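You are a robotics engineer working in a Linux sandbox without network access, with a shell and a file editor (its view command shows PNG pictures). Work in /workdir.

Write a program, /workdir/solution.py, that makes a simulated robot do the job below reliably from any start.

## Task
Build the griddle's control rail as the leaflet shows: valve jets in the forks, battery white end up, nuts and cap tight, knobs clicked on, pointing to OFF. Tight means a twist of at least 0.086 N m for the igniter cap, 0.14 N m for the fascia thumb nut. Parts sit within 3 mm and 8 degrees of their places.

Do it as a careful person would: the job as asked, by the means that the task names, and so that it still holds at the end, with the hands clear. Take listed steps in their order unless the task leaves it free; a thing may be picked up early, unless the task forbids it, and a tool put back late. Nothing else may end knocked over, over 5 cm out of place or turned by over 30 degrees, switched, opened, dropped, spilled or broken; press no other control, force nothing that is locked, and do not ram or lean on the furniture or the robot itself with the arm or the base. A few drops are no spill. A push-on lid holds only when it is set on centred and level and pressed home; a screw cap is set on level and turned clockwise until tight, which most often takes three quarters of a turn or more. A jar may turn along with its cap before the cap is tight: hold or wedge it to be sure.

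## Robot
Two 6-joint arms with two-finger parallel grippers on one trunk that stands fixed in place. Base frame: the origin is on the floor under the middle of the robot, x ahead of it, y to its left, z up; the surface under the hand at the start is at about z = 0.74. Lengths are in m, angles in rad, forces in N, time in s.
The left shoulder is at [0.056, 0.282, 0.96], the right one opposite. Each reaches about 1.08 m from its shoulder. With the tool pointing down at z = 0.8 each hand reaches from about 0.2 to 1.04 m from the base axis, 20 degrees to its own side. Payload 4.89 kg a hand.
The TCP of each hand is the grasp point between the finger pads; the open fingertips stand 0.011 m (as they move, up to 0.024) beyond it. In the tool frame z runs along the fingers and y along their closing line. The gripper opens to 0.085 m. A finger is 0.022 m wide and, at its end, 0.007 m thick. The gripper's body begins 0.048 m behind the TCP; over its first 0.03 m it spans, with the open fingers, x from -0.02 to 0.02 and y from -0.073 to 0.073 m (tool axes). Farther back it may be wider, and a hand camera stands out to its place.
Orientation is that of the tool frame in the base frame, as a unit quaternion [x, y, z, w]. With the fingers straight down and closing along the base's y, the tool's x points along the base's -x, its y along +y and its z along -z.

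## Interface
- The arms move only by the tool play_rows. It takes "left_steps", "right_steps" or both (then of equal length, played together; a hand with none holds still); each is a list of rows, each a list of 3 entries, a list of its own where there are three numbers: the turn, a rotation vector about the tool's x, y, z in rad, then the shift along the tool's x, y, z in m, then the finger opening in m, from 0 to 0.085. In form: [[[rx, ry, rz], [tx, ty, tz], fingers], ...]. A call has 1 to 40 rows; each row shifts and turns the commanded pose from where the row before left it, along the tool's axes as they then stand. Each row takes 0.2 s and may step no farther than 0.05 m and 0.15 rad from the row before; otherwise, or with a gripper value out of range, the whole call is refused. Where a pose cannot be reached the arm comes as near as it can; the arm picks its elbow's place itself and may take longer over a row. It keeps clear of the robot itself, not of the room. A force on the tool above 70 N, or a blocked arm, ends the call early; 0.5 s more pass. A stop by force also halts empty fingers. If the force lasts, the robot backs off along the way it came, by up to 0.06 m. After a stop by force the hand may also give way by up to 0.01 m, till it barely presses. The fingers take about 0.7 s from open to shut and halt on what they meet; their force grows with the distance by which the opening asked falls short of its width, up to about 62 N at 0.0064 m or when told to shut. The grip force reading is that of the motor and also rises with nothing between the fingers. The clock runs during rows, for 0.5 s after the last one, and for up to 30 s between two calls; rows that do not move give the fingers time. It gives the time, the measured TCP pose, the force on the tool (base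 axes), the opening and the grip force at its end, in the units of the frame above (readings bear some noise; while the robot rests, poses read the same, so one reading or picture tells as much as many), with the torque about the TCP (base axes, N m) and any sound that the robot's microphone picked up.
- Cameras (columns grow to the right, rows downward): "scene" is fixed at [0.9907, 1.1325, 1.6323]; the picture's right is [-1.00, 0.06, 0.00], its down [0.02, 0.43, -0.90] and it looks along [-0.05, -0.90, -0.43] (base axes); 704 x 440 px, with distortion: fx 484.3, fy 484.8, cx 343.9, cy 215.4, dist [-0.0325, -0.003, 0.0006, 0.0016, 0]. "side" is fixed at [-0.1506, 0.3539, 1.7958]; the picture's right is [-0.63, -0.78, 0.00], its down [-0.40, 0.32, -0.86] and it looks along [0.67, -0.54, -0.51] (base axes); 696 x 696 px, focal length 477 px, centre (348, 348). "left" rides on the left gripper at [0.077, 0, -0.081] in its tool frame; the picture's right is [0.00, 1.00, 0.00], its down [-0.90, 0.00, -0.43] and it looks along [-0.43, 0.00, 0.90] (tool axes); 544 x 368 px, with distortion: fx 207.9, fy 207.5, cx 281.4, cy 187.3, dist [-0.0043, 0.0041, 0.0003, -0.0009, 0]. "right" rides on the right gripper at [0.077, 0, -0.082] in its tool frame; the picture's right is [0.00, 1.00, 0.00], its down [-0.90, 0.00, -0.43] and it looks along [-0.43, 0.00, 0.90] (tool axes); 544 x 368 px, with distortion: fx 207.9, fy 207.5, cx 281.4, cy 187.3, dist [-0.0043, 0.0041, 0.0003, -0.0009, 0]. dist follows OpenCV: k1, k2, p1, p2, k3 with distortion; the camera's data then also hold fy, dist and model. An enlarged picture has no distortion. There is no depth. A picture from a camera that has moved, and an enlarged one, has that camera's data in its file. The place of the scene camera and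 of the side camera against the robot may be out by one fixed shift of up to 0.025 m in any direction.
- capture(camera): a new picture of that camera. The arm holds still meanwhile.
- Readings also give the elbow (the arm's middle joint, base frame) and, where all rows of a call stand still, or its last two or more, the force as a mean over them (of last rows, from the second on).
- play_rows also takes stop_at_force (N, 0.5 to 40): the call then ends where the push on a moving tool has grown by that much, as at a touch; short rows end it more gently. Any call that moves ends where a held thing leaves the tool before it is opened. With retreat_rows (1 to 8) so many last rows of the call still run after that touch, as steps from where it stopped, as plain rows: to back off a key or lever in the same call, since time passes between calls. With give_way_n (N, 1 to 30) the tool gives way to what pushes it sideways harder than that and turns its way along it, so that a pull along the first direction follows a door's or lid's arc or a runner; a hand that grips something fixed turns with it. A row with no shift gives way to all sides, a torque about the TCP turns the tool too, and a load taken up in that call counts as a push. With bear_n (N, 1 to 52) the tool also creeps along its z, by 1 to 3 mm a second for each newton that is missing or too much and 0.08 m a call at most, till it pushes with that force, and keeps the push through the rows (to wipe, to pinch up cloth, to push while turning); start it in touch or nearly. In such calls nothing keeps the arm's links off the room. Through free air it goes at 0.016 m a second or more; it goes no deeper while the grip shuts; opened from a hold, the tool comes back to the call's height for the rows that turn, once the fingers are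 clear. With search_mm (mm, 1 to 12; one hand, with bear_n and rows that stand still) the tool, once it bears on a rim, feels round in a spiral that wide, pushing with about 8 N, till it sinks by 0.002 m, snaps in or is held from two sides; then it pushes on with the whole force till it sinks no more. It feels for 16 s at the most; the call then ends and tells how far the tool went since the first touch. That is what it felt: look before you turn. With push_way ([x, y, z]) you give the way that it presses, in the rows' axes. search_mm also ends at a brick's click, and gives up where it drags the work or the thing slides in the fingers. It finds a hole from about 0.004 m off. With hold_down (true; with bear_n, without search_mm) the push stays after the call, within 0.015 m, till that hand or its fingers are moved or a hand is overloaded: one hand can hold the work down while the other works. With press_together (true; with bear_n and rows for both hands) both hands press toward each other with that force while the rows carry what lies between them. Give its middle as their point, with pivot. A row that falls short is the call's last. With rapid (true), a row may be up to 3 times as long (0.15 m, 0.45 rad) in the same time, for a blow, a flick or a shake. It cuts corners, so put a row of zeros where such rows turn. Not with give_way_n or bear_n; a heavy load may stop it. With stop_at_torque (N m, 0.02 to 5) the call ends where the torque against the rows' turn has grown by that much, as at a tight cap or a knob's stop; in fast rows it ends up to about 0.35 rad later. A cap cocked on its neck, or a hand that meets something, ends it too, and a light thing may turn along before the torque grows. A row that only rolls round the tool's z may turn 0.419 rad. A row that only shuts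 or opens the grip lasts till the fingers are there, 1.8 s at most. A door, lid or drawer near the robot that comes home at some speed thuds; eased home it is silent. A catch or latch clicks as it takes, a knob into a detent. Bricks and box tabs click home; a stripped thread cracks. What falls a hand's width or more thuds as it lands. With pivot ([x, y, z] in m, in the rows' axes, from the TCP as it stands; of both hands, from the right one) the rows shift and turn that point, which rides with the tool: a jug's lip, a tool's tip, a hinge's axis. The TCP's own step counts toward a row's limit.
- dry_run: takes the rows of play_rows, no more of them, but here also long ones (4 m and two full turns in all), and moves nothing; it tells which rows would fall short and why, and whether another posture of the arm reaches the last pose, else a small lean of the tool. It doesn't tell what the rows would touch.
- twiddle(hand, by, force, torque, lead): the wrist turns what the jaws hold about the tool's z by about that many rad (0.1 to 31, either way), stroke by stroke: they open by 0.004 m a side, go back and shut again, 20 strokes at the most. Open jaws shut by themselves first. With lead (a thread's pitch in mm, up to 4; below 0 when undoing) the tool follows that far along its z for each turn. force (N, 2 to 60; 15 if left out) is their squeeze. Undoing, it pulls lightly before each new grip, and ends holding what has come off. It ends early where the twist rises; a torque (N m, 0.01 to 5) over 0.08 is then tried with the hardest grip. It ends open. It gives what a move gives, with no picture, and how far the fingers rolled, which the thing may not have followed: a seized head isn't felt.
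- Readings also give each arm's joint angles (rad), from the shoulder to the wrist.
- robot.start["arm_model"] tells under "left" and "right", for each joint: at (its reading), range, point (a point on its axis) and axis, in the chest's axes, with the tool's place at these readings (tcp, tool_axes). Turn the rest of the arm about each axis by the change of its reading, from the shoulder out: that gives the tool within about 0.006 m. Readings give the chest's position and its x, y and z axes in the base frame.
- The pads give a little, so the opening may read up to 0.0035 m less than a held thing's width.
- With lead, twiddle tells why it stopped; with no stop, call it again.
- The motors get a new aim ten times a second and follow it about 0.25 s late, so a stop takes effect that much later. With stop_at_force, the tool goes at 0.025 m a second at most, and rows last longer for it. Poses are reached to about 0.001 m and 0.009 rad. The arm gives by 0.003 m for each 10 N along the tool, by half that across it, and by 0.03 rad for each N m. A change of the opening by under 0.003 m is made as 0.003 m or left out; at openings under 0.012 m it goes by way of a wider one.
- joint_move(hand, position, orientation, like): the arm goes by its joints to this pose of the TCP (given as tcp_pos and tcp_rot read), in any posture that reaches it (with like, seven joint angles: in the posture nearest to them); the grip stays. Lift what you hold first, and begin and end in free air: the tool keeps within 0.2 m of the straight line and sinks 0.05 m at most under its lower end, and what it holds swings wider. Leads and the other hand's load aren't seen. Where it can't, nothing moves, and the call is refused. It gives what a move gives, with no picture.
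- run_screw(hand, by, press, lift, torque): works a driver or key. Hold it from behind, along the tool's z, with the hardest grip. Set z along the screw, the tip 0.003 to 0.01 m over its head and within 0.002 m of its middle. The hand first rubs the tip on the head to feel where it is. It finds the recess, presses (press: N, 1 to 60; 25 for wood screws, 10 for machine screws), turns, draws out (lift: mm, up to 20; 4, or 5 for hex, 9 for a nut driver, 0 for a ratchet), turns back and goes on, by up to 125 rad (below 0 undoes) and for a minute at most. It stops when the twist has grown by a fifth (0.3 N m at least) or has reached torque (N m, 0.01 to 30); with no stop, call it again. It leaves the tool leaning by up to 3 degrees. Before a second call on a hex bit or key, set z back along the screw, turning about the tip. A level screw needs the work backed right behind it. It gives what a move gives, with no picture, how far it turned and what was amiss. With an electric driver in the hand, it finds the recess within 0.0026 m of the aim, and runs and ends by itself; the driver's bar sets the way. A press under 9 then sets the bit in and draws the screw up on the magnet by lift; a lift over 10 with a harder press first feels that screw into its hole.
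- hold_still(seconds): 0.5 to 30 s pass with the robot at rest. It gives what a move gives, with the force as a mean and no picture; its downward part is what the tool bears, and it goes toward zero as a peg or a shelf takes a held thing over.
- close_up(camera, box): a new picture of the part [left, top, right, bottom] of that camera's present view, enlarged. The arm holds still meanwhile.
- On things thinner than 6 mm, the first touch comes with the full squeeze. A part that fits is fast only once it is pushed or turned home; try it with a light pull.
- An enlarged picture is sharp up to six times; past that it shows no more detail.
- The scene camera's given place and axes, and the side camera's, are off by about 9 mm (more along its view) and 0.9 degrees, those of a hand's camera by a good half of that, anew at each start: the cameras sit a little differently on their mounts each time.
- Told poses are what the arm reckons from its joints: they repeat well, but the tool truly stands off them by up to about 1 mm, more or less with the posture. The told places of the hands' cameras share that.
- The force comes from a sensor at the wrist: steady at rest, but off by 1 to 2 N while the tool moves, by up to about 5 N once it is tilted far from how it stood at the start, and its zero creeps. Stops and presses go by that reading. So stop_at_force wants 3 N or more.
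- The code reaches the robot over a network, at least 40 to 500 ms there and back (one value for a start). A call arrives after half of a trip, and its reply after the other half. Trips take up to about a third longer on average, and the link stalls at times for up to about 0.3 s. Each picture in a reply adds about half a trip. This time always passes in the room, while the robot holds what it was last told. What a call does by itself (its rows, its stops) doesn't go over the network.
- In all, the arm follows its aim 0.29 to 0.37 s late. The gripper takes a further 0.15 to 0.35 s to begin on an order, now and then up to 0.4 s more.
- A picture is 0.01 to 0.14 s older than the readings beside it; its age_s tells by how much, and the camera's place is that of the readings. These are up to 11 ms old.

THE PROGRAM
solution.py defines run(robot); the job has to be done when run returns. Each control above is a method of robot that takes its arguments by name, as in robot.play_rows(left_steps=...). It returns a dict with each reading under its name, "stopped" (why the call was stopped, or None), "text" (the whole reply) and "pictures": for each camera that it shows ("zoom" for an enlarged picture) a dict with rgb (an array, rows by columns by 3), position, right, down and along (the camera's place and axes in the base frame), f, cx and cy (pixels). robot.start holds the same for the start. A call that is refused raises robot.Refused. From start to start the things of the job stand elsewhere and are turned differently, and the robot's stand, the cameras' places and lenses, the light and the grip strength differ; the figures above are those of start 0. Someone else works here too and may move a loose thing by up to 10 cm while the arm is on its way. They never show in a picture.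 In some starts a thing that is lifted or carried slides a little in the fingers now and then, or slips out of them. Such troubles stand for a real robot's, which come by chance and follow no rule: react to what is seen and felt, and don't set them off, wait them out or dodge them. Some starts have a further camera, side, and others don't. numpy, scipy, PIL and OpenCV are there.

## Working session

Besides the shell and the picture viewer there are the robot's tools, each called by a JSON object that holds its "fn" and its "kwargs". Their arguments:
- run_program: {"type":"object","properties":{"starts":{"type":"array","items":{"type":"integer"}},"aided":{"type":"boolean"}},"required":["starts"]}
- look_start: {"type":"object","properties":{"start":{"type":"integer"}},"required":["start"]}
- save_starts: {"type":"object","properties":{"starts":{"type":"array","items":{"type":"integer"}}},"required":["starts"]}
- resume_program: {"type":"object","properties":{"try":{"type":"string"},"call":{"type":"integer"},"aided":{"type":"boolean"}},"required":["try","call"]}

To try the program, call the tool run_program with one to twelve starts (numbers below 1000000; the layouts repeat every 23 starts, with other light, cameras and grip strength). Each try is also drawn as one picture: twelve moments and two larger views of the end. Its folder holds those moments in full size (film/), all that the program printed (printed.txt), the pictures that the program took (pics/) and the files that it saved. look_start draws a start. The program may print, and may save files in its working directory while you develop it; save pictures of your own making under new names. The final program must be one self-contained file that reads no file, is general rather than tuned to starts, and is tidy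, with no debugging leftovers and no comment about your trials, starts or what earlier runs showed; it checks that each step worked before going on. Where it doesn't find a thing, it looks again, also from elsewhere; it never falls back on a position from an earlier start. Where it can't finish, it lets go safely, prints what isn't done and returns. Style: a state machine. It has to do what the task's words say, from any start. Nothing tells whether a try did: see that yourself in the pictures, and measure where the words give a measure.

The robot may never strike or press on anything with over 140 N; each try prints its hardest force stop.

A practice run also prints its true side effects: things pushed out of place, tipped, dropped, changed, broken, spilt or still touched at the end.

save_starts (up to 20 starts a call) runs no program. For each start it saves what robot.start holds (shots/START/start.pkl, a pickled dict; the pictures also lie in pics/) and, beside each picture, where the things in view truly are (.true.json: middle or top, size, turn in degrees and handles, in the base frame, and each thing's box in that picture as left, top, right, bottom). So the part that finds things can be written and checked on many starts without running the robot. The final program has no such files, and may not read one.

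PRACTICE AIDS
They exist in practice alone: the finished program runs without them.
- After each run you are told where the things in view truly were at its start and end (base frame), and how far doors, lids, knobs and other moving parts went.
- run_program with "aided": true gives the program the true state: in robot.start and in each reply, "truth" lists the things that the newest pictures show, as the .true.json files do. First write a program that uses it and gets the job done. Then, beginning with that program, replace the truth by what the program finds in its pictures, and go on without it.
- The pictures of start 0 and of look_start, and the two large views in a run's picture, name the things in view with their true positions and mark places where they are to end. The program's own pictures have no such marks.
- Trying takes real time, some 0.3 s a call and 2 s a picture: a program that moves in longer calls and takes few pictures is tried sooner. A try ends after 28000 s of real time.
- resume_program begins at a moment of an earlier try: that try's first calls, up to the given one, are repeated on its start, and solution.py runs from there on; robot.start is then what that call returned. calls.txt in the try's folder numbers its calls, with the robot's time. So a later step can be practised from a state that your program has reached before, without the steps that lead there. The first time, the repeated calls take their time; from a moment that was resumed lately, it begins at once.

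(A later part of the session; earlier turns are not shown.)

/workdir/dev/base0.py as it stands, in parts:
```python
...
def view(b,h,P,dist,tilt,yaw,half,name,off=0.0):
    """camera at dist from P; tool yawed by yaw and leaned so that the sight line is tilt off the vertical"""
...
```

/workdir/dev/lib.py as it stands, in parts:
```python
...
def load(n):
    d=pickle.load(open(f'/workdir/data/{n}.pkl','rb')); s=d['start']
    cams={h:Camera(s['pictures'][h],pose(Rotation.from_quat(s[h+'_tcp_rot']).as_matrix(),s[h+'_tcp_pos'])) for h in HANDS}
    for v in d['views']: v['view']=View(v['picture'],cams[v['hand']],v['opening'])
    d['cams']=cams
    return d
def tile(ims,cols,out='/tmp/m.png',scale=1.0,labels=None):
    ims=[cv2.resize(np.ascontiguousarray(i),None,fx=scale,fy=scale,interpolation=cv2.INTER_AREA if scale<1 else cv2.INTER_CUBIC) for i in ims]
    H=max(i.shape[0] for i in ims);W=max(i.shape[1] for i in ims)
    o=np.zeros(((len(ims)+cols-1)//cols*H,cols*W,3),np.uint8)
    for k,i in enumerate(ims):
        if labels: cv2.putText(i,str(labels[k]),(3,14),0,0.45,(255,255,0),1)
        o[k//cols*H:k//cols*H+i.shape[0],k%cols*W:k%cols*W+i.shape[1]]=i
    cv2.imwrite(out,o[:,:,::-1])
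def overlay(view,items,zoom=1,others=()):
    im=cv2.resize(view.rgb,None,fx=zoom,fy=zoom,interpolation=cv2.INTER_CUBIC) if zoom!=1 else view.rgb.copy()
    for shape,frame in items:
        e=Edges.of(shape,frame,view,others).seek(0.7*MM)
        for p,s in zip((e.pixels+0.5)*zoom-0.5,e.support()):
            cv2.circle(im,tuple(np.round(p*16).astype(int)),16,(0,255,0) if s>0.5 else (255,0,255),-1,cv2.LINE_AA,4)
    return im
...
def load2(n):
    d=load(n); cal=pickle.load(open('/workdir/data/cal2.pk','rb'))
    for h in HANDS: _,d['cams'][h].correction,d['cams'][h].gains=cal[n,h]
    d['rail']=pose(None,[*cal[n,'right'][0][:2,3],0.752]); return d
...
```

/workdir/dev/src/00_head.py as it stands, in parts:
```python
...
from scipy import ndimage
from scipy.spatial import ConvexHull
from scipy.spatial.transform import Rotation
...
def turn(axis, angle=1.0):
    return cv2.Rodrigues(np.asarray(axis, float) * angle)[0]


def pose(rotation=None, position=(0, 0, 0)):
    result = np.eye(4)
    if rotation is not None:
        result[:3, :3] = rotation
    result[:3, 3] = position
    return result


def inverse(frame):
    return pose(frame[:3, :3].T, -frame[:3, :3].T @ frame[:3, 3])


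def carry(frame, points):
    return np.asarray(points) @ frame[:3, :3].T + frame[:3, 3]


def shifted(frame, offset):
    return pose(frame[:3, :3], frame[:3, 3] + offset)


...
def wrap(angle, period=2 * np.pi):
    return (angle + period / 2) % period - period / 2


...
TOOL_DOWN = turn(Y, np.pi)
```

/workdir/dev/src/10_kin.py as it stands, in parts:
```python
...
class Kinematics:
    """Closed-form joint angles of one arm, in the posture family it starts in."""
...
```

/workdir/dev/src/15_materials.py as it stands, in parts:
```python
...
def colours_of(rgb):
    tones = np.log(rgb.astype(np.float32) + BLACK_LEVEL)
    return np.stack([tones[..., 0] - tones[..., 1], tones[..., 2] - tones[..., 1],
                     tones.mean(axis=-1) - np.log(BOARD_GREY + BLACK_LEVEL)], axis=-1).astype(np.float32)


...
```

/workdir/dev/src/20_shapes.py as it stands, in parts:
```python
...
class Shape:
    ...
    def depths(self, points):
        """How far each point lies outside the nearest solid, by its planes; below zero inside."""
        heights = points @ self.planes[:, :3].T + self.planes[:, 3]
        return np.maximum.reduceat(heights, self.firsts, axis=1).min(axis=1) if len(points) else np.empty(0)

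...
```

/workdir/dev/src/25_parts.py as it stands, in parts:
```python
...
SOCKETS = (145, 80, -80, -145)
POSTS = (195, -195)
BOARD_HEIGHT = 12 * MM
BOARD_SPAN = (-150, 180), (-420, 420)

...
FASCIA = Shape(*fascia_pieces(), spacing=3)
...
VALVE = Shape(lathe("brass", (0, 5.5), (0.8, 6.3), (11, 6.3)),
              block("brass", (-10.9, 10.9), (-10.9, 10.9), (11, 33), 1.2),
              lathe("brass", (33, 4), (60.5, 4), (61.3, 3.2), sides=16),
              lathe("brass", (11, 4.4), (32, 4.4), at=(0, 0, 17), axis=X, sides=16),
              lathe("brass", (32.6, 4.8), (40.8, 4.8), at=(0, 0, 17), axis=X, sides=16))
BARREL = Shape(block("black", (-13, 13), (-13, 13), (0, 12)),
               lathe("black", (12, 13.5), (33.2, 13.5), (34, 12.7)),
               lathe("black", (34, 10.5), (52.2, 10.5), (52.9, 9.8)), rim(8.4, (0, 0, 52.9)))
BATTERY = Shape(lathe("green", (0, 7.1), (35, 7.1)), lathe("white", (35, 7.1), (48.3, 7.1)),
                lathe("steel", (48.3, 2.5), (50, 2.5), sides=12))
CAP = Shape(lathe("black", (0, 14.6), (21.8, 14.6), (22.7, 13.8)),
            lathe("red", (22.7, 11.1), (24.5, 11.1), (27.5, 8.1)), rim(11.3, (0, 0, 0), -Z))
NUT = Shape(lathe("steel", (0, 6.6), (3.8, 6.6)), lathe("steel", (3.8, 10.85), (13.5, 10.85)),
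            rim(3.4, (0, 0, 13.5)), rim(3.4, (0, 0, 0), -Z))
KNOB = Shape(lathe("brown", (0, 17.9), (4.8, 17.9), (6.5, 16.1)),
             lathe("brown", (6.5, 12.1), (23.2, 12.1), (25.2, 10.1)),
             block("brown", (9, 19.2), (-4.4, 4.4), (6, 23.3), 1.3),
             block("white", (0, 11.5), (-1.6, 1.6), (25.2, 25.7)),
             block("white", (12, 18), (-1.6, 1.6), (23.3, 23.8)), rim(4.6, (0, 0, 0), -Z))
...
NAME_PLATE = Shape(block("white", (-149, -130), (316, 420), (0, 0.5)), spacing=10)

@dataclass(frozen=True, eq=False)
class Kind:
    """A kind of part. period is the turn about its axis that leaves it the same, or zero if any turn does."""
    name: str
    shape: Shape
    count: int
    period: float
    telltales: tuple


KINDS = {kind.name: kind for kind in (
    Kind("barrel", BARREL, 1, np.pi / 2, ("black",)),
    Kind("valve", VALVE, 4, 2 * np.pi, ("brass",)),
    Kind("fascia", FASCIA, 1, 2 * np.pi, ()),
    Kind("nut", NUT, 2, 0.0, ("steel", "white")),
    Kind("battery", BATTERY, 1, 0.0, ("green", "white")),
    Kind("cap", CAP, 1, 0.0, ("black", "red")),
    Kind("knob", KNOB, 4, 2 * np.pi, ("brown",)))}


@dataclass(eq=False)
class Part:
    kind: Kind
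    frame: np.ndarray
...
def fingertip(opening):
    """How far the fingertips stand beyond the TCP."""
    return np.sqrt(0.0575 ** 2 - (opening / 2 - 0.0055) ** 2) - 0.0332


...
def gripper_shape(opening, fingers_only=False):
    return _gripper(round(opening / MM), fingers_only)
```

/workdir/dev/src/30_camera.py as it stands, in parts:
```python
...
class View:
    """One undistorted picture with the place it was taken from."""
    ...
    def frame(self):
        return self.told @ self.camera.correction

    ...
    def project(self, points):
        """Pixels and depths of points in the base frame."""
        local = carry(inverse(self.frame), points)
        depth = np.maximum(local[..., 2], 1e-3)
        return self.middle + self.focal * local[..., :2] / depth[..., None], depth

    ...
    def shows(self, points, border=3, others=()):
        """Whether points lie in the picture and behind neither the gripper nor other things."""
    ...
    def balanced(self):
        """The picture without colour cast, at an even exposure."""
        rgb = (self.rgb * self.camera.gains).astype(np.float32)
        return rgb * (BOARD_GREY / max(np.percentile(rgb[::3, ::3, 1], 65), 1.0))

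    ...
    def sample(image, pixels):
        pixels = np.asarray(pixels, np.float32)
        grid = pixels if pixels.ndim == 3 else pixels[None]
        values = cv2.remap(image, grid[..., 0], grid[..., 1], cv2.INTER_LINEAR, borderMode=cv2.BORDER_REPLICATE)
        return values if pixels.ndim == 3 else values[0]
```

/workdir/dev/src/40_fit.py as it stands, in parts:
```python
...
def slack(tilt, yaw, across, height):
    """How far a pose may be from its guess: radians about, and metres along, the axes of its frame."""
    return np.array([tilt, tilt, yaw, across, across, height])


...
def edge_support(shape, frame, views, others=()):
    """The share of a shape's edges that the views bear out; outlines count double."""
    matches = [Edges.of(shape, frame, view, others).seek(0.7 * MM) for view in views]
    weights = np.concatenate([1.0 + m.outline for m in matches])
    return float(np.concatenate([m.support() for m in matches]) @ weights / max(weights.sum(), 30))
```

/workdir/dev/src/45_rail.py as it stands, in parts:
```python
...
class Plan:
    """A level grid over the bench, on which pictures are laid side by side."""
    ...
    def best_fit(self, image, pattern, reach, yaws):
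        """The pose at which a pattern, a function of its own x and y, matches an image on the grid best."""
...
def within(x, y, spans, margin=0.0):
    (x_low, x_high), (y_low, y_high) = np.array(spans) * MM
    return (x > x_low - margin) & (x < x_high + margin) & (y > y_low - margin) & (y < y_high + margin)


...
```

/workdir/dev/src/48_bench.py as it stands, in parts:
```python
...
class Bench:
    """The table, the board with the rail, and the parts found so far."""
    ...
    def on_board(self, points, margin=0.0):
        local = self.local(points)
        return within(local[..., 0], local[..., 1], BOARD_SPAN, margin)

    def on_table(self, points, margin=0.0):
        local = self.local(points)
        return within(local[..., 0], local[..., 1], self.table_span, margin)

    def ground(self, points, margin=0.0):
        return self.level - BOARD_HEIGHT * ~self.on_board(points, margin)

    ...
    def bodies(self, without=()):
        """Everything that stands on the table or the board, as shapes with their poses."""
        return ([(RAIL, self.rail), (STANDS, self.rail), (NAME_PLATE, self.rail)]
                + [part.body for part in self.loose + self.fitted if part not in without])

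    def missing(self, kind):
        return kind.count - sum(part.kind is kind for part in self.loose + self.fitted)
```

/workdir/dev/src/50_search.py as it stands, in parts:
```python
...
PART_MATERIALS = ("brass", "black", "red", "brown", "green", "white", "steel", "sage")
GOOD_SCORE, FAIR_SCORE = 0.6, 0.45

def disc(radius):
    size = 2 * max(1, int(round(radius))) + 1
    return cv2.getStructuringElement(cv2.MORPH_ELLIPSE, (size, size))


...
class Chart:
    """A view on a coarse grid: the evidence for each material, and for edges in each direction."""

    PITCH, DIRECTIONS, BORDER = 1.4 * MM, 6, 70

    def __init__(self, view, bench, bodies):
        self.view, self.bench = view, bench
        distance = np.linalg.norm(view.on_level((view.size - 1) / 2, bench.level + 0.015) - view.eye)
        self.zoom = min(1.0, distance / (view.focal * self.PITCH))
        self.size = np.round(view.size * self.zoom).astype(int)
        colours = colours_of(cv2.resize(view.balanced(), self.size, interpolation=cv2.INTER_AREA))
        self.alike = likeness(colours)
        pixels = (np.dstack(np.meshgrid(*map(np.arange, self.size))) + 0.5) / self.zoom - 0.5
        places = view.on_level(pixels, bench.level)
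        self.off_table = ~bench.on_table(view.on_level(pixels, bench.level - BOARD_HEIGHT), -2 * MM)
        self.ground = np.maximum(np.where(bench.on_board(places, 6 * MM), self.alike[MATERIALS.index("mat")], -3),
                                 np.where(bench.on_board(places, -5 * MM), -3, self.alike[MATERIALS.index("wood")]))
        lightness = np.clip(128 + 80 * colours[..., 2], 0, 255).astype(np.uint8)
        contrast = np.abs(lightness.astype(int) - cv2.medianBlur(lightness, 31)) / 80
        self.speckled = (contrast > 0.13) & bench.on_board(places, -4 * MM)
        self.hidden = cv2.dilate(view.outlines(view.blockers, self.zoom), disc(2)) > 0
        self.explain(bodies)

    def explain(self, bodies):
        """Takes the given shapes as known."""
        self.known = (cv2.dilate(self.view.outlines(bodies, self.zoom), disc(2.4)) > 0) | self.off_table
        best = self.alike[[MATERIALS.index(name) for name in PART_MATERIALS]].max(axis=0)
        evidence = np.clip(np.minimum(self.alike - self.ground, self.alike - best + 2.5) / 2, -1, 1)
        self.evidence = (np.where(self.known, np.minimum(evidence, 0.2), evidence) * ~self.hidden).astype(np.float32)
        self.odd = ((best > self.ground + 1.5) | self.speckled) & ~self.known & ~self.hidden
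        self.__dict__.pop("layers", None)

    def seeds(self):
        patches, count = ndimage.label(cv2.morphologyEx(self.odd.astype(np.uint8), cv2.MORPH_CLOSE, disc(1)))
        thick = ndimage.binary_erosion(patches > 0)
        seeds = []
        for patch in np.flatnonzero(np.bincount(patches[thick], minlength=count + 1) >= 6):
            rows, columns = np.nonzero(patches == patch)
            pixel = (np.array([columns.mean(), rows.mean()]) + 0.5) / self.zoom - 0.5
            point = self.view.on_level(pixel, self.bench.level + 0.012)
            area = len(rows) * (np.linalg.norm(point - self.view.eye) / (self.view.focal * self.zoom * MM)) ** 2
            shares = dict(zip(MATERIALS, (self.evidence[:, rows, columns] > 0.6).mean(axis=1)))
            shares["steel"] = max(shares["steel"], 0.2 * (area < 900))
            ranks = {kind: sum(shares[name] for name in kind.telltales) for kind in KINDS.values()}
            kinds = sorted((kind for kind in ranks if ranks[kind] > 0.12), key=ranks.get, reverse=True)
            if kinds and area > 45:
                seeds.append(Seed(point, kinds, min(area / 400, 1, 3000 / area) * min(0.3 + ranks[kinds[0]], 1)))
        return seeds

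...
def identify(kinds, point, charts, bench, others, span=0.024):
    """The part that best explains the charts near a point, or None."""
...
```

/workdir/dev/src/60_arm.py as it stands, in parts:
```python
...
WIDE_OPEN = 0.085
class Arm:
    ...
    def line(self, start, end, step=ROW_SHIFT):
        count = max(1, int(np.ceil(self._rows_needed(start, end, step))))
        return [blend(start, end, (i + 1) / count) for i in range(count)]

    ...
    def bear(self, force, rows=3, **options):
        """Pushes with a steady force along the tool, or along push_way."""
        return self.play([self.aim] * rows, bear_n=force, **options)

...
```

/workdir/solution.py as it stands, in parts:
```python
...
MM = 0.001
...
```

View /tmp/m.png

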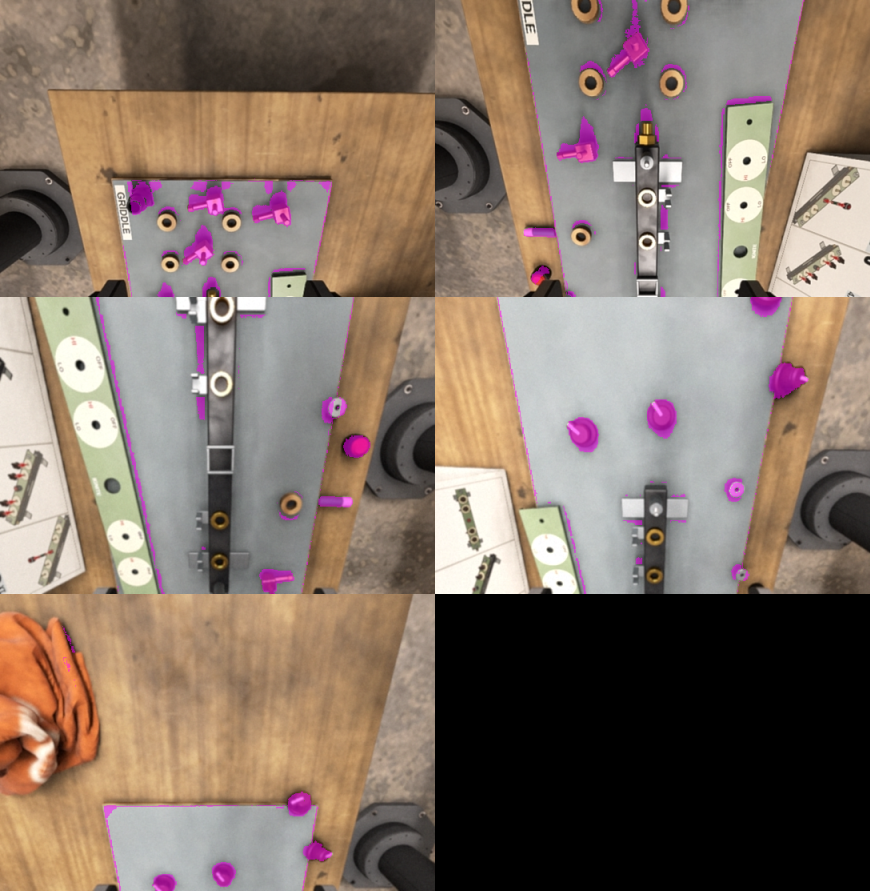

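```bash
cd /workdir/dev && python3 - <<'E'
p='/workdir/dev/src/50_search.py'; s=open(p).read()
old=s[s.index('        lightness = np.clip(128'):s.index('        self.hidden =')]
s=s.replace(old,'''        slope = np.hypot(*np.gradient(colours[..., 2]))
        self.sharp = (slope > 0.04) & bench.on_board(places, -4 * MM)
''')
s=s.replace('''        self.odd = ((best > self.ground + 1.5) | self.speckled) & ~self.known & ~self.hidden
''','''        unknown = ~self.known & ~self.hidden
        rough = cv2.morphologyEx((self.sharp & unknown).astype(np.uint8), cv2.MORPH_CLOSE, disc(3)) > 0
        self.odd = ((best > self.ground + 1.5) | rough) & unknown
''')
old=s[s.index('        patches, count = ndimage.label(cv2'):s.index('            pixel = (np.array')]
s=s.replace(old,'''        patches, count = ndimage.label(cv2.morphologyEx(self.odd.astype(np.uint8), cv2.MORPH_OPEN, disc(2)))
        seeds = []
        for patch in range(1, count + 1):
            rows, columns = np.nonzero(patches == patch)
''')
open(p,'w').write(s)
E
python3 _h.py 0 3 11 14 17 19 | grep -E "false|nut \[|\[\]|^[0-9]"
cat > _i.py <<'E'
from lib import *
NM={'gas valve':'valve','igniter barrel':'barrel','igniter battery':'battery','igniter cap':'cap','fascia thumb nut':'nut','burner knob':'knob'}
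rng=np.random.default_rng(0); ims=[]; lab=[]
for n in map(int,sys.argv[1:]):
    d=load2(n); sv=[v['view'] for v in d['views'] if v['tag']=='survey']
    B=Bench(d['rail'],sv)
    t=[t for t in d['truth'] if t['name']=='control fascia'][0]; B.loose.append(Part(KINDS['fascia'],pose(turn(Z,np.radians(t['yaw']+90)),[*t['centre'][:2],t['foot_top_z'][0]])))
    pv=[v for v in d['views'] if v['tag']=='part']; line=[]
    for a,b in zip(pv[::2],pv[1::2]):
        t=a['truth']
        if t['name'] not in NM: continue
        t0=time.time(); ch=[Chart(v['view'],B,B.bodies()) for v in (a,b)]
        k=NM[t['name']]; kinds=[KINDS[x] for x in (['cap','barrel'] if k in('cap','barrel') else [k])]
        p=identify(kinds,np.array(t['centre'])+np.r_[rng.uniform(-.012,.012,2),0],ch,B,B.bodies())
        if p is None: line.append(f"!!{k} None"); ims.append(a['view'].rgb.copy()); lab.append(f'{n} {k} none'); continue
        e=1000*np.linalg.norm(p.centre-t['centre']); dt=np.degrees(p.tilt)-t['tilt']; dy=wrap(np.degrees(np.arctan2(p.frame[1,0],p.frame[0,0]))-t['yaw']-90,np.degrees(p.kind.period) or 1e-3) if t['tilt']==0 else 0
        bad=p.kind.name!=k or e>3.5 or abs(dt)>4 or abs(dy)>3
        line.append(f"{'!!' if bad else ''}{k[:3]}{t['tilt'] or ''} {p.score:.2f}"+(f" e{e:.0f} t{dt:.0f} y{dy:.0f}" if bad else '')+(f" {time.time()-t0:.0f}s" if time.time()-t0>2 else ''))
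        if bad or p.score<.6: ims+=[overlay(v['view'],[p.body]) for v in (a,b)]; lab+=[f'{n} {k} {p.score:.2f}']*2
    print(n,' | '.join(line))
if ims: tile(ims[:16],4,scale=.45,labels=lab)
E
python3 _i.py 0 3 11 14 17 19
```

```text
0 [[-216.0, 200.0], [-664.0, 532.0]] 37 0.5
   nut [(4, 1.0, 'nut/bat'), (6, 1.0, 'nut/bat/kno')]
   nut []
   false [([-0.0, 0.24], 0.5, 'nut'), ([0.12, 0.22], 0.5, 'nut'), ([0.03, 0.3], 0.44, 'nut'), ([-0.1, 0.1], 0.31, 'nut'), ([-0.07, 0.38], 0.3, 'nut'), ([0.03, 0.11], 0.25, 'nut'), ([0.03, 0.14], 0.15, 'nut'), ([0.03, -0.14], 0.13, 'nut'), ([0.03, 0.09], 0.1, 'nut'), ([-0.09, 0.09], 0.1, 'nut'), ([0.03, -0.15], 0.09, 'nut'), ([0.02, 0.38], 0.08, 'nut')]
3 [[-220.0, 200.0], [-704.0, 532.0]] 38 0.5
   nut [(2, 0.35, 'nut/bat/bar/cap'), (8, 0.22, 'nut/bat')]
   nut [(7, 0.5, 'nut'), (6, 0.43, 'bar/cap')]
   false [([-0.01, 0.24], 0.5, 'nut'), ([-0.02, 0.23], 0.41, 'nut'), ([0.04, 0.29], 0.23, 'val'), ([0.18, -0.6], 0.23, 'val'), ([-0.0, -0.22], 0.21, 'nut'), ([-0.07, 0.38], 0.21, 'nut'), ([0.03, 0.38], 0.2, 'nut'), ([0.03, -0.05], 0.14, 'nut'), ([0.03, 0.14], 0.14, 'nut'), ([0.03, -0.08], 0.13, 'nut'), ([0.03, 0.07], 0.11, 'nut'), ([0.03, -0.13], 0.08, 'nut'), ([0.03, 0.11], 0.08, 'nut'), ([-0.03, -0.15], 0.07, 'nut'), ([0.03, -0.09], 0.06, 'nut')]
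11 [[-216.0, 200.0], [-664.0, 532.0]] 41 0.5
   nut [(11, 0.5, 'nut'), (11, 0.5, 'nut'), (9, 0.3, 'nut/bat'), (21, 0.25, 'nut')]
   nut []
   false [([-0.0, 0.24], 0.5, 'nut'), ([-0.08, 0.23], 0.5, 'nut'), ([0.13, 0.26], 0.5, 'nut'), ([-0.0, 0.24], 0.5, 'nut'), ([0.03, -0.09], 0.27, 'nut'), ([0.03, 0.3], 0.25, 'nut'), ([0.03, -0.13], 0.23, 'nut'), ([-0.07, 0.38], 0.2, 'nut'), ([-0.01, 0.23], 0.16, 'nut'), ([0.03, 0.14], 0.16, 'nut'), ([-0.01, 0.36], 0.14, 'nut'), ([0.03, -0.12], 0.12, 'nut'), ([0.03, 0.09], 0.1, 'nut'), ([0.03, -0.15], 0.09, 'nut'), ([-0.11, 0.09], 0.09, 'nut'), ([0.1, 0.22], 0.08, 'nut'), ([0.01, 0.22], 0.06, 'nut'), ([0.1, 0.2], 0.06, 'nut')]
14 [[-216.0, 200.0], [-704.0, 532.0]] 37 0.5
   nut [(5, 0.57, 'nut/bat/kno'), (21, 0.54, 'bat/nut'), (4, 0.44, 'nut/bat')]
   nut [(6, 0.5, 'nut'), (5, 0.42, 'nut')]
   false [([-0.13, -0.26], 0.51, 'nut'), ([-0.0, 0.24], 0.5, 'nut'), ([0.15, 0.2], 0.45, 'nut'), ([0.03, -0.06], 0.42, 'nut'), ([-0.1, 0.09], 0.29, 'nut'), ([0.03, 0.38], 0.27, 'nut'), ([-0.07, 0.38], 0.26, 'nut'), ([0.0, -0.22], 0.23, 'nut'), ([0.03, 0.07], 0.19, 'nut'), ([-0.02, 0.22], 0.15, 'nut'), ([0.03, 0.15], 0.12, 'nut'), ([0.13, 0.21], 0.08, 'nut'), ([0.03, -0.12], 0.07, 'nut'), ([0.03, -0.15], 0.06, 'nut')]
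17 [[-216.0, 200.0], [-620.0, 532.0]] 36 0.5
   nut [(4, 0.5, 'nut')]
   nut []
   false [([0.18, -0.6], 0.56, 'val'), ([-0.11, 0.28], 0.55, 'val'), ([0.18, -0.5], 0.38, 'val'), ([0.1, 0.35], 0.35, 'bar'), ([-0.07, 0.3], 0.33, 'nut'), ([-0.0, 0.24], 0.3, 'nut'), ([-0.1, 0.09], 0.28, 'nut'), ([0.03, 0.3], 0.26, 'nut'), ([-0.02, 0.22], 0.25, 'nut'), ([0.17, -0.57], 0.2, 'val'), ([0.02, 0.37], 0.16, 'nut'), ([0.03, -0.05], 0.12, 'nut'), ([0.03, -0.09], 0.08, 'nut'), ([0.03, -0.11], 0.07, 'nut'), ([0.03, 0.19], 0.07, 'nut')]
19 [[-216.0, 200.0], [-572.0, 532.0]] 37 0.5
   nut [(4, 1.0, 'nut/bat'), (6, 0.86, 'nut/bat')]
   nut [(7, 0.5, 'nut')]
   false [([0.18, -0.5], 1.0, 'val'), ([-0.08, 0.37], 0.5, 'nut'), ([-0.01, 0.24], 0.5, 'nut'), ([0.03, 0.37], 0.4, 'nut'), ([-0.0, -0.22], 0.32, 'nut'), ([0.15, 0.14], 0.31, 'nut'), ([0.03, 0.3], 0.31, 'nut'), ([-0.11, 0.09], 0.27, 'nut'), ([0.17, -0.53], 0.2, 'val'), ([0.03, -0.06], 0.18, 'nut'), ([-0.08, 0.38], 0.14, 'nut'), ([-0.11, 0.1], 0.09, 'nut'), ([-0.02, 0.23], 0.08, 'nut'), ([-0.02, 0.06], 0.07, 'nut')]
0 val 0.82 | val 0.76 | val 0.80 | val 0.79 | !!barrel None | bat 0.85 | kno 0.79 | kno 0.78 | kno 0.80 | kno 0.78 | cap 0.89 | nut 0.86 | nut 0.77
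3 val 0.79 | val 0.80 | val 0.85 | val78 0.72 3s | bar 0.79 | nut53 0.64 | bat 0.87 | kno 0.77 | kno 0.77 | kno 0.79 | kno 0.78 | cap180 0.87 | nut 0.76
11 val 0.75 | val 0.79 | val 0.75 | val 0.77 | bar 0.83 | bat90 0.85 | kno40 0.75 3s | kno31 0.75 2s | kno 0.77 | kno 0.78 | cap 0.86 | nut 0.72 | nut 0.69
14 val 0.78 | val 0.76 | val 0.75 | val 0.77 | bar 0.77 | bat 0.83 | kno109 0.70 3s | kno 0.65 | kno 0.72 | kno 0.75 | cap90 0.78 | nut90 0.72 | nut 0.68
17 val 0.75 | val 0.80 | val 0.82 | val4 0.78 | bar 0.83 | bat 0.88 | kno 0.79 | kno109 0.76 2s | kno 0.81 | kno 0.80 | cap90 0.83 | nut 0.79 | nut 0.75
19 val 0.84 | val 0.84 | val 0.85 | val 0.82 | bar 0.87 | bat 0.88 | kno 0.75 | kno 0.69 | kno 0.76 | kno 0.79 | cap 0.86 | nut 0.79 | nut 0.72
```

```bash
cd /workdir/dev && python3 - <<'E'
p='/workdir/dev/src/50_search.py'; s=open(p).read()
s=s.replace('''        slope = np.hypot(*np.gradient(colours[..., 2]))
        self.sharp = (slope > 0.04) & bench.on_board(places, -4 * MM)
''','''        lightness, inner = colours[..., 2], bench.on_board(places, -4 * MM)
        self.sharp = (np.hypot(*np.gradient(lightness)) > 0.04) & inner
        bends = [4 * ndimage.gaussian_filter(lightness, 2, order) for order in ((2, 0), (0, 2), (1, 1))]
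        self.pitted = ((bends[0] + bends[1]) / 2 - np.hypot((bends[0] - bends[1]) / 2, bends[2]) > PIT) & inner
''').replace('''BORDER = 1.4 * MM, 6, 70
''','''BORDER = 1.4 * MM, 6, 70
''').replace('GOOD_SCORE, FAIR','PIT = 0.05\nGOOD_SCORE, FAIR')
s=s.replace('''        self.odd = ((best > self.ground + 1.5) | rough) & unknown
''','''        pits = cv2.dilate((self.pitted & unknown).astype(np.uint8), disc(6)) > 0
        self.odd = ((best > self.ground + 1.5) | rough | pits) & unknown
''')
s=s.replace('''            shares["steel"] = max(shares["steel"], 0.2 * (area < 900))
''','''            if area < 1000 and sum(shares.values()) < 0.4:
                shares["steel"] += 0.7 if self.pitted[rows, columns].any() else 0.15
''')
open(p,'w').write(s)
E
python3 _h.py 0 3 11 14 17 19 | grep -E "false|nut \[|\[\]|^[0-9]" | sed -E 's/\(\[[-0-9., ]+\], 0\.[0-2][0-9]?, .[a-z]+.\),? ?//g'
```

```text
0 [[-216.0, 200.0], [-664.0, 532.0]] 38 0.5
   nut [(4, 1.0, 'nut/bat'), (6, 1.0, 'nut/bat/kno')]
   nut [(3, 1.0, 'nut')]
   false [([-0.0, 0.24], 1.0, 'nut'), ([-0.07, 0.38], 0.76, 'nut'), ([0.12, 0.22], 0.45, 'nut'), ([0.03, 0.3], 0.4, 'nut'), ]
3 [[-220.0, 200.0], [-704.0, 532.0]] 38 0.4
   nut [(2, 0.35, 'nut/bat/bar/cap'), (8, 0.22, 'nut/bat')]
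   nut [(4, 1.0, 'nut')]
   false [([-0.01, 0.24], 0.45, 'nut'), ([-0.02, 0.23], 0.37, 'nut'), ]
11 [[-216.0, 200.0], [-664.0, 532.0]] 43 0.5
   nut [(23, 1.0, 'nut'), (11, 1.0, 'nut'), (11, 0.45, 'nut'), (9, 0.3, 'nut/bat')]
   nut []
   false [([-0.0, 0.24], 1.0, 'nut'), ([-0.08, 0.23], 1.0, 'nut'), ([0.13, 0.26], 1.0, 'nut'), ([-0.0, 0.24], 1.0, 'nut'), ([0.02, 0.22], 0.39, 'nut'), ]
14 [[-216.0, 200.0], [-704.0, 532.0]] 40 0.4
   nut [(5, 0.57, 'nut/bat/kno'), (21, 0.54, 'bat'), (4, 0.44, 'nut/bat')]
   nut [(4, 1.0, 'nut'), (5, 0.42, 'nut')]
   false [([-0.0, 0.24], 1.0, 'nut'), ([-0.13, -0.26], 1.0, 'nut'), ([0.03, 0.15], 0.43, 'nut'), ([0.03, -0.12], 0.42, 'nut'), ([0.15, 0.2], 0.4, 'nut'), ([0.03, -0.06], 0.37, 'nut'), ([0.03, 0.09], 0.32, 'nut'), ]
17 [[-216.0, 200.0], [-620.0, 532.0]] 35 0.5
   nut [(17, 0.46, 'bat')]
   nut []
   false [([0.18, -0.6], 0.56, 'val'), ([-0.11, 0.28], 0.54, 'val'), ([0.18, -0.5], 0.38, 'val'), ]
19 [[-216.0, 200.0], [-572.0, 532.0]] 38 0.4
   nut [(4, 1.0, 'nut/bat'), (6, 0.86, 'nut/bat')]
   nut [(3, 1.0, 'nut'), (7, 1.0, 'nut')]
   false [([0.18, -0.5], 1.0, 'val'), ([0.02, 0.3], 0.82, 'nut'), ([-0.06, 0.31], 0.52, 'val'), ([-0.01, 0.24], 0.46, 'nut'), ([-0.08, 0.37], 0.45, 'nut'), ([0.03, 0.37], 0.36, 'nut'), ]
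```

```bash
cd /workdir/dev && cat > _j.py <<'E'
from lib import *
ims=[];lab=[]
for n in (11,17,3,14):
    d=load2(n); sv=[v['view'] for v in d['views'] if v['tag']=='survey']; B=Bench(d['rail'],sv)
    ch=[Chart(v,B,B.bodies()) for v in sv]
    for t in d['truth']:
        if 'nut' in t['name']:
            for c in ch:
                if c.view.shows(np.array([t['centre']]),12)[0]:
                    p=c.view.project(np.array(t['centre']))[0]
                    im=c.view.rgb.copy(); m=cv2.resize(c.odd.astype(np.uint8),c.view.size,interpolation=0)>0; im2=im.copy(); im2[m]=im2[m]//2+np.uint8([127,0,127])
                    im2[cv2.resize(c.pitted.astype(np.uint8),c.view.size,interpolation=0)>0]=(0,255,0)
                    ims.append(np.hstack([cv2.getRectSubPix(i,(60,60),tuple(p)) for i in (im,im2)])); lab.append(n)
tile(ims,4,scale=2,labels=lab)
E
python3 _j.py
```

```text
(no output)
```

View /tmp/m.png

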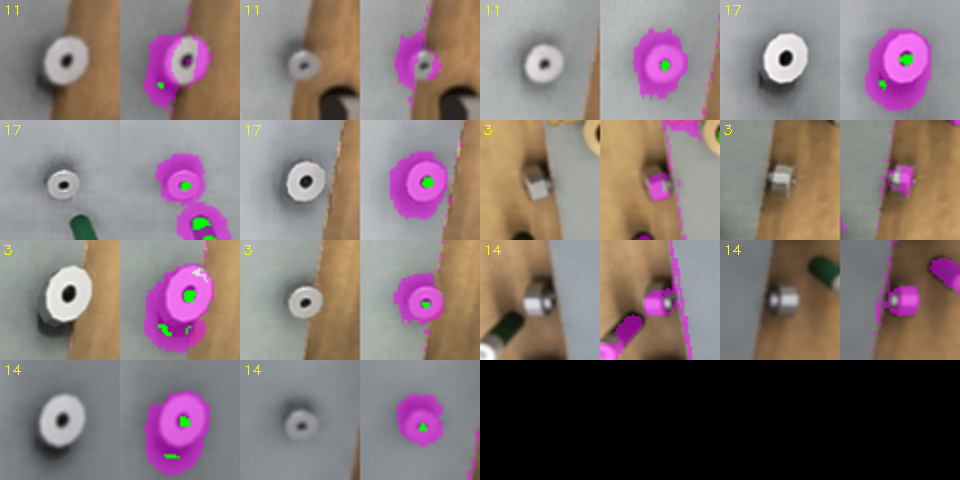

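```bash
cd /workdir/dev && python3 - <<'E'
p='/workdir/dev/src/50_search.py'; s=open(p).read()
s=s.replace('''            if area < 1000 and sum(shares.values()) < 0.4:
                shares["steel"] += 0.7 if self.pitted[rows, columns].any() else 0.15
''','''            if area < 1300 and sum(shares[name] for name in ("brass", "black", "red", "brown", "green")) < 0.25:
                shares["steel"] += 0.5 if self.pitted[rows, columns].any() else 0.15
''')
s=s.replace('''        lightness, inner = colours[..., 2], bench.on_board(places, -4 * MM)
        self.sharp = (np.hypot(*np.gradient(lightness)) > 0.04) & inner
''','''        lightness = colours[..., 2]
        self.sharp = (np.hypot(*np.gradient(lightness)) > 0.04) & bench.on_board(places, -4 * MM)
''').replace('''        self.pitted = ((bends[0] + bends[1]) / 2 - np.hypot((bends[0] - bends[1]) / 2, bends[2]) > PIT) & inner
''','''        self.pitted = (bends[0] + bends[1]) / 2 - np.hypot((bends[0] - bends[1]) / 2, bends[2]) > 0.05
        self.pitted &= bench.on_board(places, 8 * MM)
''').replace('PIT = 0.05\n','')
s+='''

def right_way_round(frame, views):
    """The fascia's pose or its reverse, whichever has the red HI marks toward +y and IGNITE toward -x."""
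    patch = np.array([(x, y, 0) for x in np.arange(-3, 3.1, 0.5) for y in np.arange(-3, 3.1, 0.5)])
    marks = [(patch + (0, y + 20.5, 10.8), patch + (0, y - 20.5, 10.8), 0) for y in SOCKETS]
    marks.append((patch * (0.7, 3.5, 1) + (-21, 0, 10.8), patch * (0.7, 3.5, 1) + (21, 0, 10.8), 1))
    lead = 0.0
    for view in views:
        colours = colours_of(view.balanced())
        for *places, channel in marks:
            places = [carry(frame, place * MM) for place in places]
            if all(view.shows(place).all() for place in places):
                here, opposite = (View.sample(colours, view.project(place)[0])[:, channel].mean() for place in places)
                lead += here - opposite
    return (frame if lead > 0 else frame @ pose(turn(Z, np.pi))), abs(lead)


def find_fascia(charts, bench):
    """The fascia, found by its long green face with the four pale dials, or None."""
    plan = Plan(shifted(bench.rail, 0.006 * Z), (-0.3, 0.32), (-0.8, 0.75), 0.004)
    green, count = np.zeros((2,) + plan.points.shape[:2])
    for chart in charts:
        sage = chart.alike[MATERIALS.index("sage")] - np.delete(chart.alike, MATERIALS.index("sage"), 0).max(axis=0)
        laid, shown = plan.lay(chart.view, np.clip(sage + 0.5, 0, 1).astype(np.float32), chart.zoom)
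        green, count = green + laid * shown, count + shown

    def pattern(x, y):
        spans = (-29, 29), (-215, 215)
        dials = np.min([np.hypot(x, y - socket * MM) for socket in SOCKETS], axis=0) < 0.028
        return 1.5 * (within(x, y, spans) & ~dials) - 0.5 * within(x, y, spans, 0.016)

    match, frame = plan.best_fit(green / np.maximum(count, 1), pattern, 0.24, np.radians(np.arange(-90, 90, 1.5)))
    if match < 0.15:
        return None
    views, others = [chart.view for chart in charts], bench.bodies()
    fits = [fit(FASCIA, shifted(frame, (drop - 0.006) * Z) @ pose(turn(Y, roll)), views,
                slack(0.1, 0.05, 0.01, 0.004), (8, 6, 4, 3, 2, 1.5, 1), others=others)
            for drop, roll in ((0, 0), (-0.012, 0), (-0.006, 0.2), (-0.006, -0.2))]
    score, frame = max(((edge_support(FASCIA, frame, views, others), frame) for frame in fits), key=lambda fit: fit[0])
    return Part(KINDS["fascia"], right_way_round(frame, views)[0], score) if score > 0.35 else None
'''
open(p,'w').write(s)
E
python3 _h.py 0 3 11 14 17 19 | grep -E "false|nut \[|\[\]" | sed -E 's/\(\[[-0-9., ]+\], 0\.[0-3][0-9]?, .[a-z]+.\),? ?//g' | cut -c1-200
cat > _j.py <<'E'
from lib import *
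for n in (0,3,11,14,17,19):
    d=load2(n); sv=[v['view'] for v in d['views'] if v['tag']=='survey']; B=Bench(d['rail'],sv)
    ch=[Chart(v,B,B.bodies()) for v in sv]; t0=time.time(); p=find_fascia(ch,B)
    t=[t for t in d['truth'] if t['name']=='control fascia'][0]
    print(n,round(p.score,2),(1000*(p.centre-t['centre'])).round(1),round(np.degrees(np.arctan2(p.frame[1,0],p.frame[0,0])),1),t['yaw']+90,round(np.degrees(p.tilt),1),t['tilt'],round(right_way_round(p.frame,sv)[1],2),round(time.time()-t0,1))
E
python3 _j.py
```

```text
   nut [(6, 1.0, 'nut/bat/kno'), (10, 0.88, 'nut/bat')]
   nut [(3, 0.82, 'nut')]
   false [([0.18, 0.08], 0.87, 'nut'), ([0.18, 0.07], 0.87, 'nut'), ([0.17, 0.42], 0.84, 'nut'), ([0.17, -0.29], 0.82, 'nut'), ([-0.0, 0.24], 0.81, 'nut'), ([-0.07, 0.38], 0.61, 'nut'), ([0.02, 0.43],
   nut [(14, 1.0, 'nut/bat'), (13, 1.0, 'nut')]
   nut [(4, 0.84, 'nut')]
   false [([0.18, 0.08], 0.88, 'nut'), ([0.18, 0.06], 0.88, 'nut'), ([0.17, 0.42], 0.82, 'nut'), ([-0.01, 0.24], 0.45, 'nut'), ]
   nut [(6, 0.88, 'nut'), (23, 0.87, 'nut'), (2, 0.52, 'nut')]
   nut [(2, 0.8, 'nut')]
   false [([0.17, 0.42], 0.82, 'nut'), ([-0.08, 0.23], 0.82, 'nut'), ([-0.0, 0.24], 0.81, 'nut'), ([0.13, 0.26], 0.8, 'nut'), ([-0.0, 0.24], 0.8, 'nut'), ([-0.14, 0.43], 0.46, 'nut'), ]
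   nut [(13, 1.0, 'nut/bat'), (11, 1.0, 'nut/kno'), (21, 0.54, 'bat')]
   nut [(4, 0.8, 'nut'), (5, 0.42, 'nut')]
   false [([-0.13, -0.26], 0.82, 'nut'), ([0.16, 0.2], 0.81, 'nut'), ([-0.0, 0.24], 0.81, 'nut'), ([0.17, 0.42], 0.74, 'nut'), ([0.18, 0.06], 0.58, 'nut'), ([0.18, 0.08], 0.47, 'nut'), ]
   nut [(17, 0.46, 'bat')]
   nut [(3, 0.81, 'nut')]
   false [([0.18, 0.08], 0.91, 'nut'), ([0.18, 0.07], 0.87, 'nut'), ([0.17, 0.43], 0.84, 'nut'), ([0.18, -0.29], 0.83, 'nut'), ([0.18, -0.6], 0.56, 'val'), ([-0.11, 0.28], 0.54, 'val'), ([-0.14, 0.43]
   nut [(4, 1.0, 'nut/bat'), (6, 0.86, 'nut/bat')]
   nut [(3, 0.8, 'nut'), (7, 0.8, 'nut')]
   false [([0.18, -0.5], 1.0, 'val'), ([0.16, 0.43], 0.88, 'nut'), ([-0.15, 0.42], 0.71, 'nut'), ([0.02, 0.3], 0.66, 'nut'), ([0.17, 0.14], 0.61, 'nut'), ([-0.06, 0.31], 0.52, 'val'), ([-0.15, 0.41], 
0 0.92 [-1.3 -1.6  0.6] -0.1 0.0 0.1 0 0.67 1.3
3 0.88 [-1.9 -1.6  1.8] 0.1 0.0 0.4 0 0.76 1.3
11 0.82 [-1.1  0.2  1.2] -174.7 185.0 0.6 0 0.63 1.2
14 0.8 [1.3 0.9 0.3] 173.5 174.0 0.6 0 0.5 1.3
17 0.85 [-1.3 -0.5  1.5] 0.0 0.0 0.3 0 0.85 1.2
19 0.8 [ 0.1  1.1 -1.3] -0.8 0.0 10.7 12 0.47 1.1
```

```bash
cd /workdir/dev && sed -i 's/self.pitted &= bench.on_board(places, 8 \* MM)/self.pitted \&= bench.on_board(places, -4 * MM)/' src/50_search.py
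cat > src/55_grips.py <<'E'

# --------------------------------------------------------------------------
# Grips, and the room they need
# --------------------------------------------------------------------------

PAD_HALF_WIDTH, PAD_LENGTH, PALM_DEPTH = 11 * MM, 38 * MM, 66 * MM


@dataclass(frozen=True, eq=False)
class Grip:
    """The tool's pose in a part's frame, the width held, and the length over which the pads bear."""
    tool: np.ndarray
    width: float
    bearing: float

    def spun(self, angle):
        return Grip(pose(turn(Z, angle)) @ self.tool, self.width, self.bearing)


def grip_on(shape, azimuth, tilt, height, bite, aside=0.0):
    """The grip whose fingertips reach by bite past a point on the part's axis, or None if it would not hold."""
    rotation = turn(Z, azimuth) @ TOOL_DOWN @ turn(Y, tilt)
    x, y, z = ((shape.face_points - height * Z) @ rotation + [aside, 0, -bite]).T
    between = (np.abs(x) < PAD_HALF_WIDTH + MM) & (z < MM)
    if not between.any() or z.min() < -PALM_DEPTH:
        return None
    edges = y[between].min(), y[between].max()
    on_pad = (np.abs(x) < PAD_HALF_WIDTH - 1.5 * MM) & (z < -1.5 * MM) & (z > -PAD_LENGTH)
    facing = shape.face_normals @ rotation[:, 1]
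    contacts = [np.column_stack([x, z])[on_pad & (np.abs(y - edge) < 0.35 * MM) & (side * facing > 0.96)]
                for side, edge in zip((-1, 1), edges)]
    if min(map(len, contacts)) < 3 or np.linalg.norm(contacts[0].mean(axis=0) - contacts[1].mean(axis=0)) > 3 * MM:
        return None
    width = edges[1] - edges[0]
    origin = height * Z + rotation @ [-aside, np.mean(edges), bite - fingertip(width)]
    return Grip(pose(rotation, origin), width, min(np.linalg.norm(np.ptp(c, axis=0)) for c in contacts))


def spins(kind):
    """The turns about its axis under which a part stays the same."""
    return np.arange(0, 2 * np.pi - 0.01, kind.period or np.pi / 12)


@functools.cache
def fitting_grips(kind):
    """The grips from above with which a part can be put in its place."""
    grips = [grip_on(kind.shape, azimuth, 0, kind.fingertips, 0) for azimuth in kind.azimuths]
    return [grip.spun(angle) for grip in grips for angle in spins(kind)]


@functools.cache
def all_grips(kind):
    """Grips from every side, for turning a part over or bringing it nearer."""
    top = kind.shape.corners[:, 2].max()
    grips = []
    for azimuth in np.arange(0, kind.period - 0.01, np.pi / 12) if kind.period else [0.0]:
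        for tilt in np.radians(np.arange(-180, 180, 15)):
            for height, bite, aside in itertools.product((0.3, 0.5, 0.7), (3.5, 7, 12), (-5.5, 0, 5.5)):
                grip = grip_on(kind.shape, azimuth, tilt, height * top, bite * MM, aside * MM)
                if grip and grip.bearing > 4.5 * MM:
                    grips.append(grip)
    return [grip.spun(angle) for grip in grips for angle in spins(kind)]


class Room:
    """The free space over the bench. The leaflet leans back from just behind the board."""

    LEAFLET_FOOT, LEAFLET_SLOPE, LEAFLET_HEIGHT = 0.205, 0.45, 0.27

    def __init__(self, bench, without=()):
        self.bench = bench
        self.points = np.vstack([carry(frame, np.vstack([shape.face_points, shape.edge_points]))
                                 for shape, frame in bench.bodies(without) if shape is not NAME_PLATE])
        self.tree = cKDTree(self.points)

    def above_ground(self, points):
        """The least distance of points from the table, the board and the leaflet."""
        local = self.bench.local(points)
        leaflet = np.maximum.reduce([self.LEAFLET_FOOT + self.LEAFLET_SLOPE * (local[:, 2] + BOARD_HEIGHT) - local[:, 0],
                                     local[:, 2] - self.LEAFLET_HEIGHT, np.abs(local[:, 1]) - 0.32])
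        return float(min(np.min(points[:, 2] - self.bench.ground(points, 2 * MM)), leaflet.min()))

    def off_things(self, shape, frame, enough):
        """The distance of a shape from the things on the bench, up to what is enough."""
        near = self.points[self.tree.query_ball_point(carry(frame, shape.centre), shape.radius + enough)]
        local = carry(inverse(frame), near)
        local = local[np.all((local > shape.corners.min(axis=0) - enough) & (local < shape.corners.max(axis=0) + enough),
                             axis=1)]
        return float(shape.depths(local).min(initial=enough))

    def admits(self, tool, width, margin):
        """Whether the gripper can open and close about something of that width at a pose."""
        shut, opened = gripper_shape(width), gripper_shape(opening_for(width, margin))
        return (self.above_ground(carry(tool, shut.corners)) > 1.2 * MM
                and self.above_ground(carry(tool, opened.corners[opened.corners[:, 2] < 0])) > 3 * MM + margin
                and self.off_things(opened, tool, margin) >= margin and self.off_things(shut, tool, MM) >= MM)

    def passes(self, tool, bodies, margin):
        """Whether shapes that ride with the tool keep clear of everything."""
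        return all(self.above_ground(carry(tool @ frame, shape.corners)) > margin
                   and self.off_things(shape, tool @ frame, margin) >= margin for shape, frame in bodies)

    def spots(self, radius):
        """Places on one level, with nothing standing within the radius."""
        points = Plan(self.bench.rail, (-0.2, 0.18), (-0.6, 0.52), 0.0125).points.reshape(-1, 3)
        level = self.bench.on_board(points, -radius) == self.bench.on_board(points, radius)
        points = points[level & self.bench.on_table(points, -0.055)]
        points[:, 2] = self.bench.ground(points)
        return points[cKDTree(self.points[::3, :2]).query(points[:, :2])[0] > radius]


def opening_for(width, margin):
    return min(width + 2 * (margin + 1.5 * MM), WIDE_OPEN)
E
python3 - <<'E'
p='/workdir/dev/src/25_parts.py'; s=open(p).read()
old=s[s.index('@dataclass(frozen=True, eq=False)\nclass Kind'):s.index('@dataclass(eq=False)\nclass Part')]
s=s.replace(old,'''@dataclass(frozen=True, eq=False)
class Kind:
    name: str
    shape: Shape
    places: tuple      # the (y, z) of each one on the finished rail
    period: float      # the turn about its axis that leaves it the same, or zero if any turn does
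    telltales: tuple   # the materials that give it away in a picture
    fingertips: float  # how far down it the fingers reach to put it in its place
    azimuths: tuple    # and from which sides


KINDS = {kind.name: kind for kind in (
    Kind("barrel", BARREL, ((0, 39),), np.pi / 2, ("black",), 16 * MM, (0, np.pi / 6, np.pi / 3)),
    Kind("valve", VALVE, tuple((y, 40) for y in SOCKETS), 2 * np.pi, ("brass",), 14 * MM, (0, np.pi)),
    Kind("fascia", FASCIA, ((0, 66),), 2 * np.pi, (), 2 * MM, (np.pi / 2, -np.pi / 2)),
    Kind("nut", NUT, tuple((y, 77) for y in POSTS), 0.0, ("steel", "white"), 3.5 * MM, (0,)),
    Kind("battery", BATTERY, ((0, 43),), 0.0, ("green", "white"), 36 * MM, (0,)),
    Kind("cap", CAP, ((0, 78),), 0.0, ("black", "red"), 6 * MM, (0,)),
    Kind("knob", KNOB, tuple((y, 80) for y in SOCKETS), 2 * np.pi, ("brown",), 9 * MM,
         tuple(side + turned for turned in (0, 0.3, -0.3, 0.6, -0.6) for side in (0, np.pi))))}


''')
s=s.replace("BOARD_HEIGHT = 12 * MM","BOARD_HEIGHT = 12 * MM\nWIDE_OPEN = 85 * MM")
open(p,'w').write(s)
p='/workdir/dev/src/48_bench.py'; s=open(p).read()
s=s.replace("kind.count - sum","len(kind.places) - sum"); open(p,'w').write(s)
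p='/workdir/dev/src/00_head.py'; s=open(p).read()
s=s.replace("import ConvexHull","import ConvexHull, cKDTree"); open(p,'w').write(s)
E
cat > _j.py <<'E'
from lib import *
for k in KINDS.values():
    t=time.time(); f=[grip_on(k.shape,a,0,k.fingertips,0) for a in k.azimuths]
    print(k.name,[g and (round(g.width*1e3,1),round(g.bearing*1e3,1)) for g in f],len(all_grips(k)) if k.name!='fascia' else '',round(time.time()-t,1))
E
python3 _j.py
```

```text
barrel [(np.float64(26.8), np.float64(14.4)), (np.float64(26.8), np.float64(15.2)), (np.float64(26.8), np.float64(16.1))] 6044 0.6
valve [(np.float64(21.8), np.float64(24.7)), (np.float64(21.8), np.float64(24.7))] 3002 2.0
fascia [(np.float64(58.0), np.float64(18.1)), (np.float64(58.0), np.float64(18.1))]  0.0
nut [(np.float64(21.5), np.float64(9.1))] 15264 0.2
battery [(np.float64(14.1), np.float64(10.5))] 15552 0.3
cap [(np.float64(29.0), np.float64(14.8))] 15552 0.3
knob [(np.float64(24.0), np.float64(12.3)), (np.float64(24.0), np.float64(12.3)), (np.float64(24.1), np.float64(11.4)), (np.float64(24.1), np.float64(11.4)), (np.float64(24.1), np.float64(12.6)), (np.float64(24.1), np.float64(12.6)), None, None, None, None] 5730 2.0
```

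```bash
cd /workdir/dev && sed -i 's/for turned in (0, 0.3, -0.3, 0.6, -0.6)/for turned in (0, 0.35, -0.35)/' src/25_parts.py && python3 -c "
from lib import *
s=load(0)['start']; K=Kinematics(s,'left'); print(K.points,K.axes,K.length,K.aside,K.overhang,K.range,K.zero,K.tool,sep='\n')
print(s['left_joint angles'],s['left_tcp_pos'])"; sed -n 1,12p ../runs/008_start0/calls.txt
```

```text
[[0.0602 0.4202 0.9601]
 [0.0565 0.2822 0.9601]
 [0.1668 0.4103 1.3715]
 [0.5577 0.3998 1.3443]
 [0.5543 0.2728 1.3443]
 [0.6543 0.2701 1.2443]]
[[ 0.      0.     -1.    ]
 [ 0.027   0.9996  0.    ]
 [ 0.027   0.9996  0.    ]
 [-0.027  -0.9996  0.    ]
 [ 0.9996 -0.027   0.0004]
 [-0.0004  0.0002  1.    ]]
0.2420405800016232
-0.13397511489785915
0.1000432972357767
[[-2.9671  2.9671]
 [-1.6581  1.9548]
 [ 0.0349  2.8623]
 [-1.1519  4.7648]
 [-2.9671  2.9671]
 [-3.0543  3.0543]]
[0.0269 0.2541 1.3861 1.6406 1.5706 0.0262]
[[-1.      0.0008  0.0004]
 [ 0.0008  1.     -0.0002]
 [-0.0004 -0.0002 -1.    ]]
[0.026, 0.255, 0.0, 1.386, 1.641, 1.571, 0.026] [0.6543, 0.2699, 1.1021]
1 2.5 s play_rows
2 5.6 s play_rows
3 5.7 s close_up
4 8.0 s play_rows
5 8.1 s close_up
6 11.4 s play_rows
7 11.5 s close_up
8 13.1 s play_rows
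9 13.1 s close_up
10 16.5 s play_rows
11 16.6 s close_up
12 21.9 s play_rows
```

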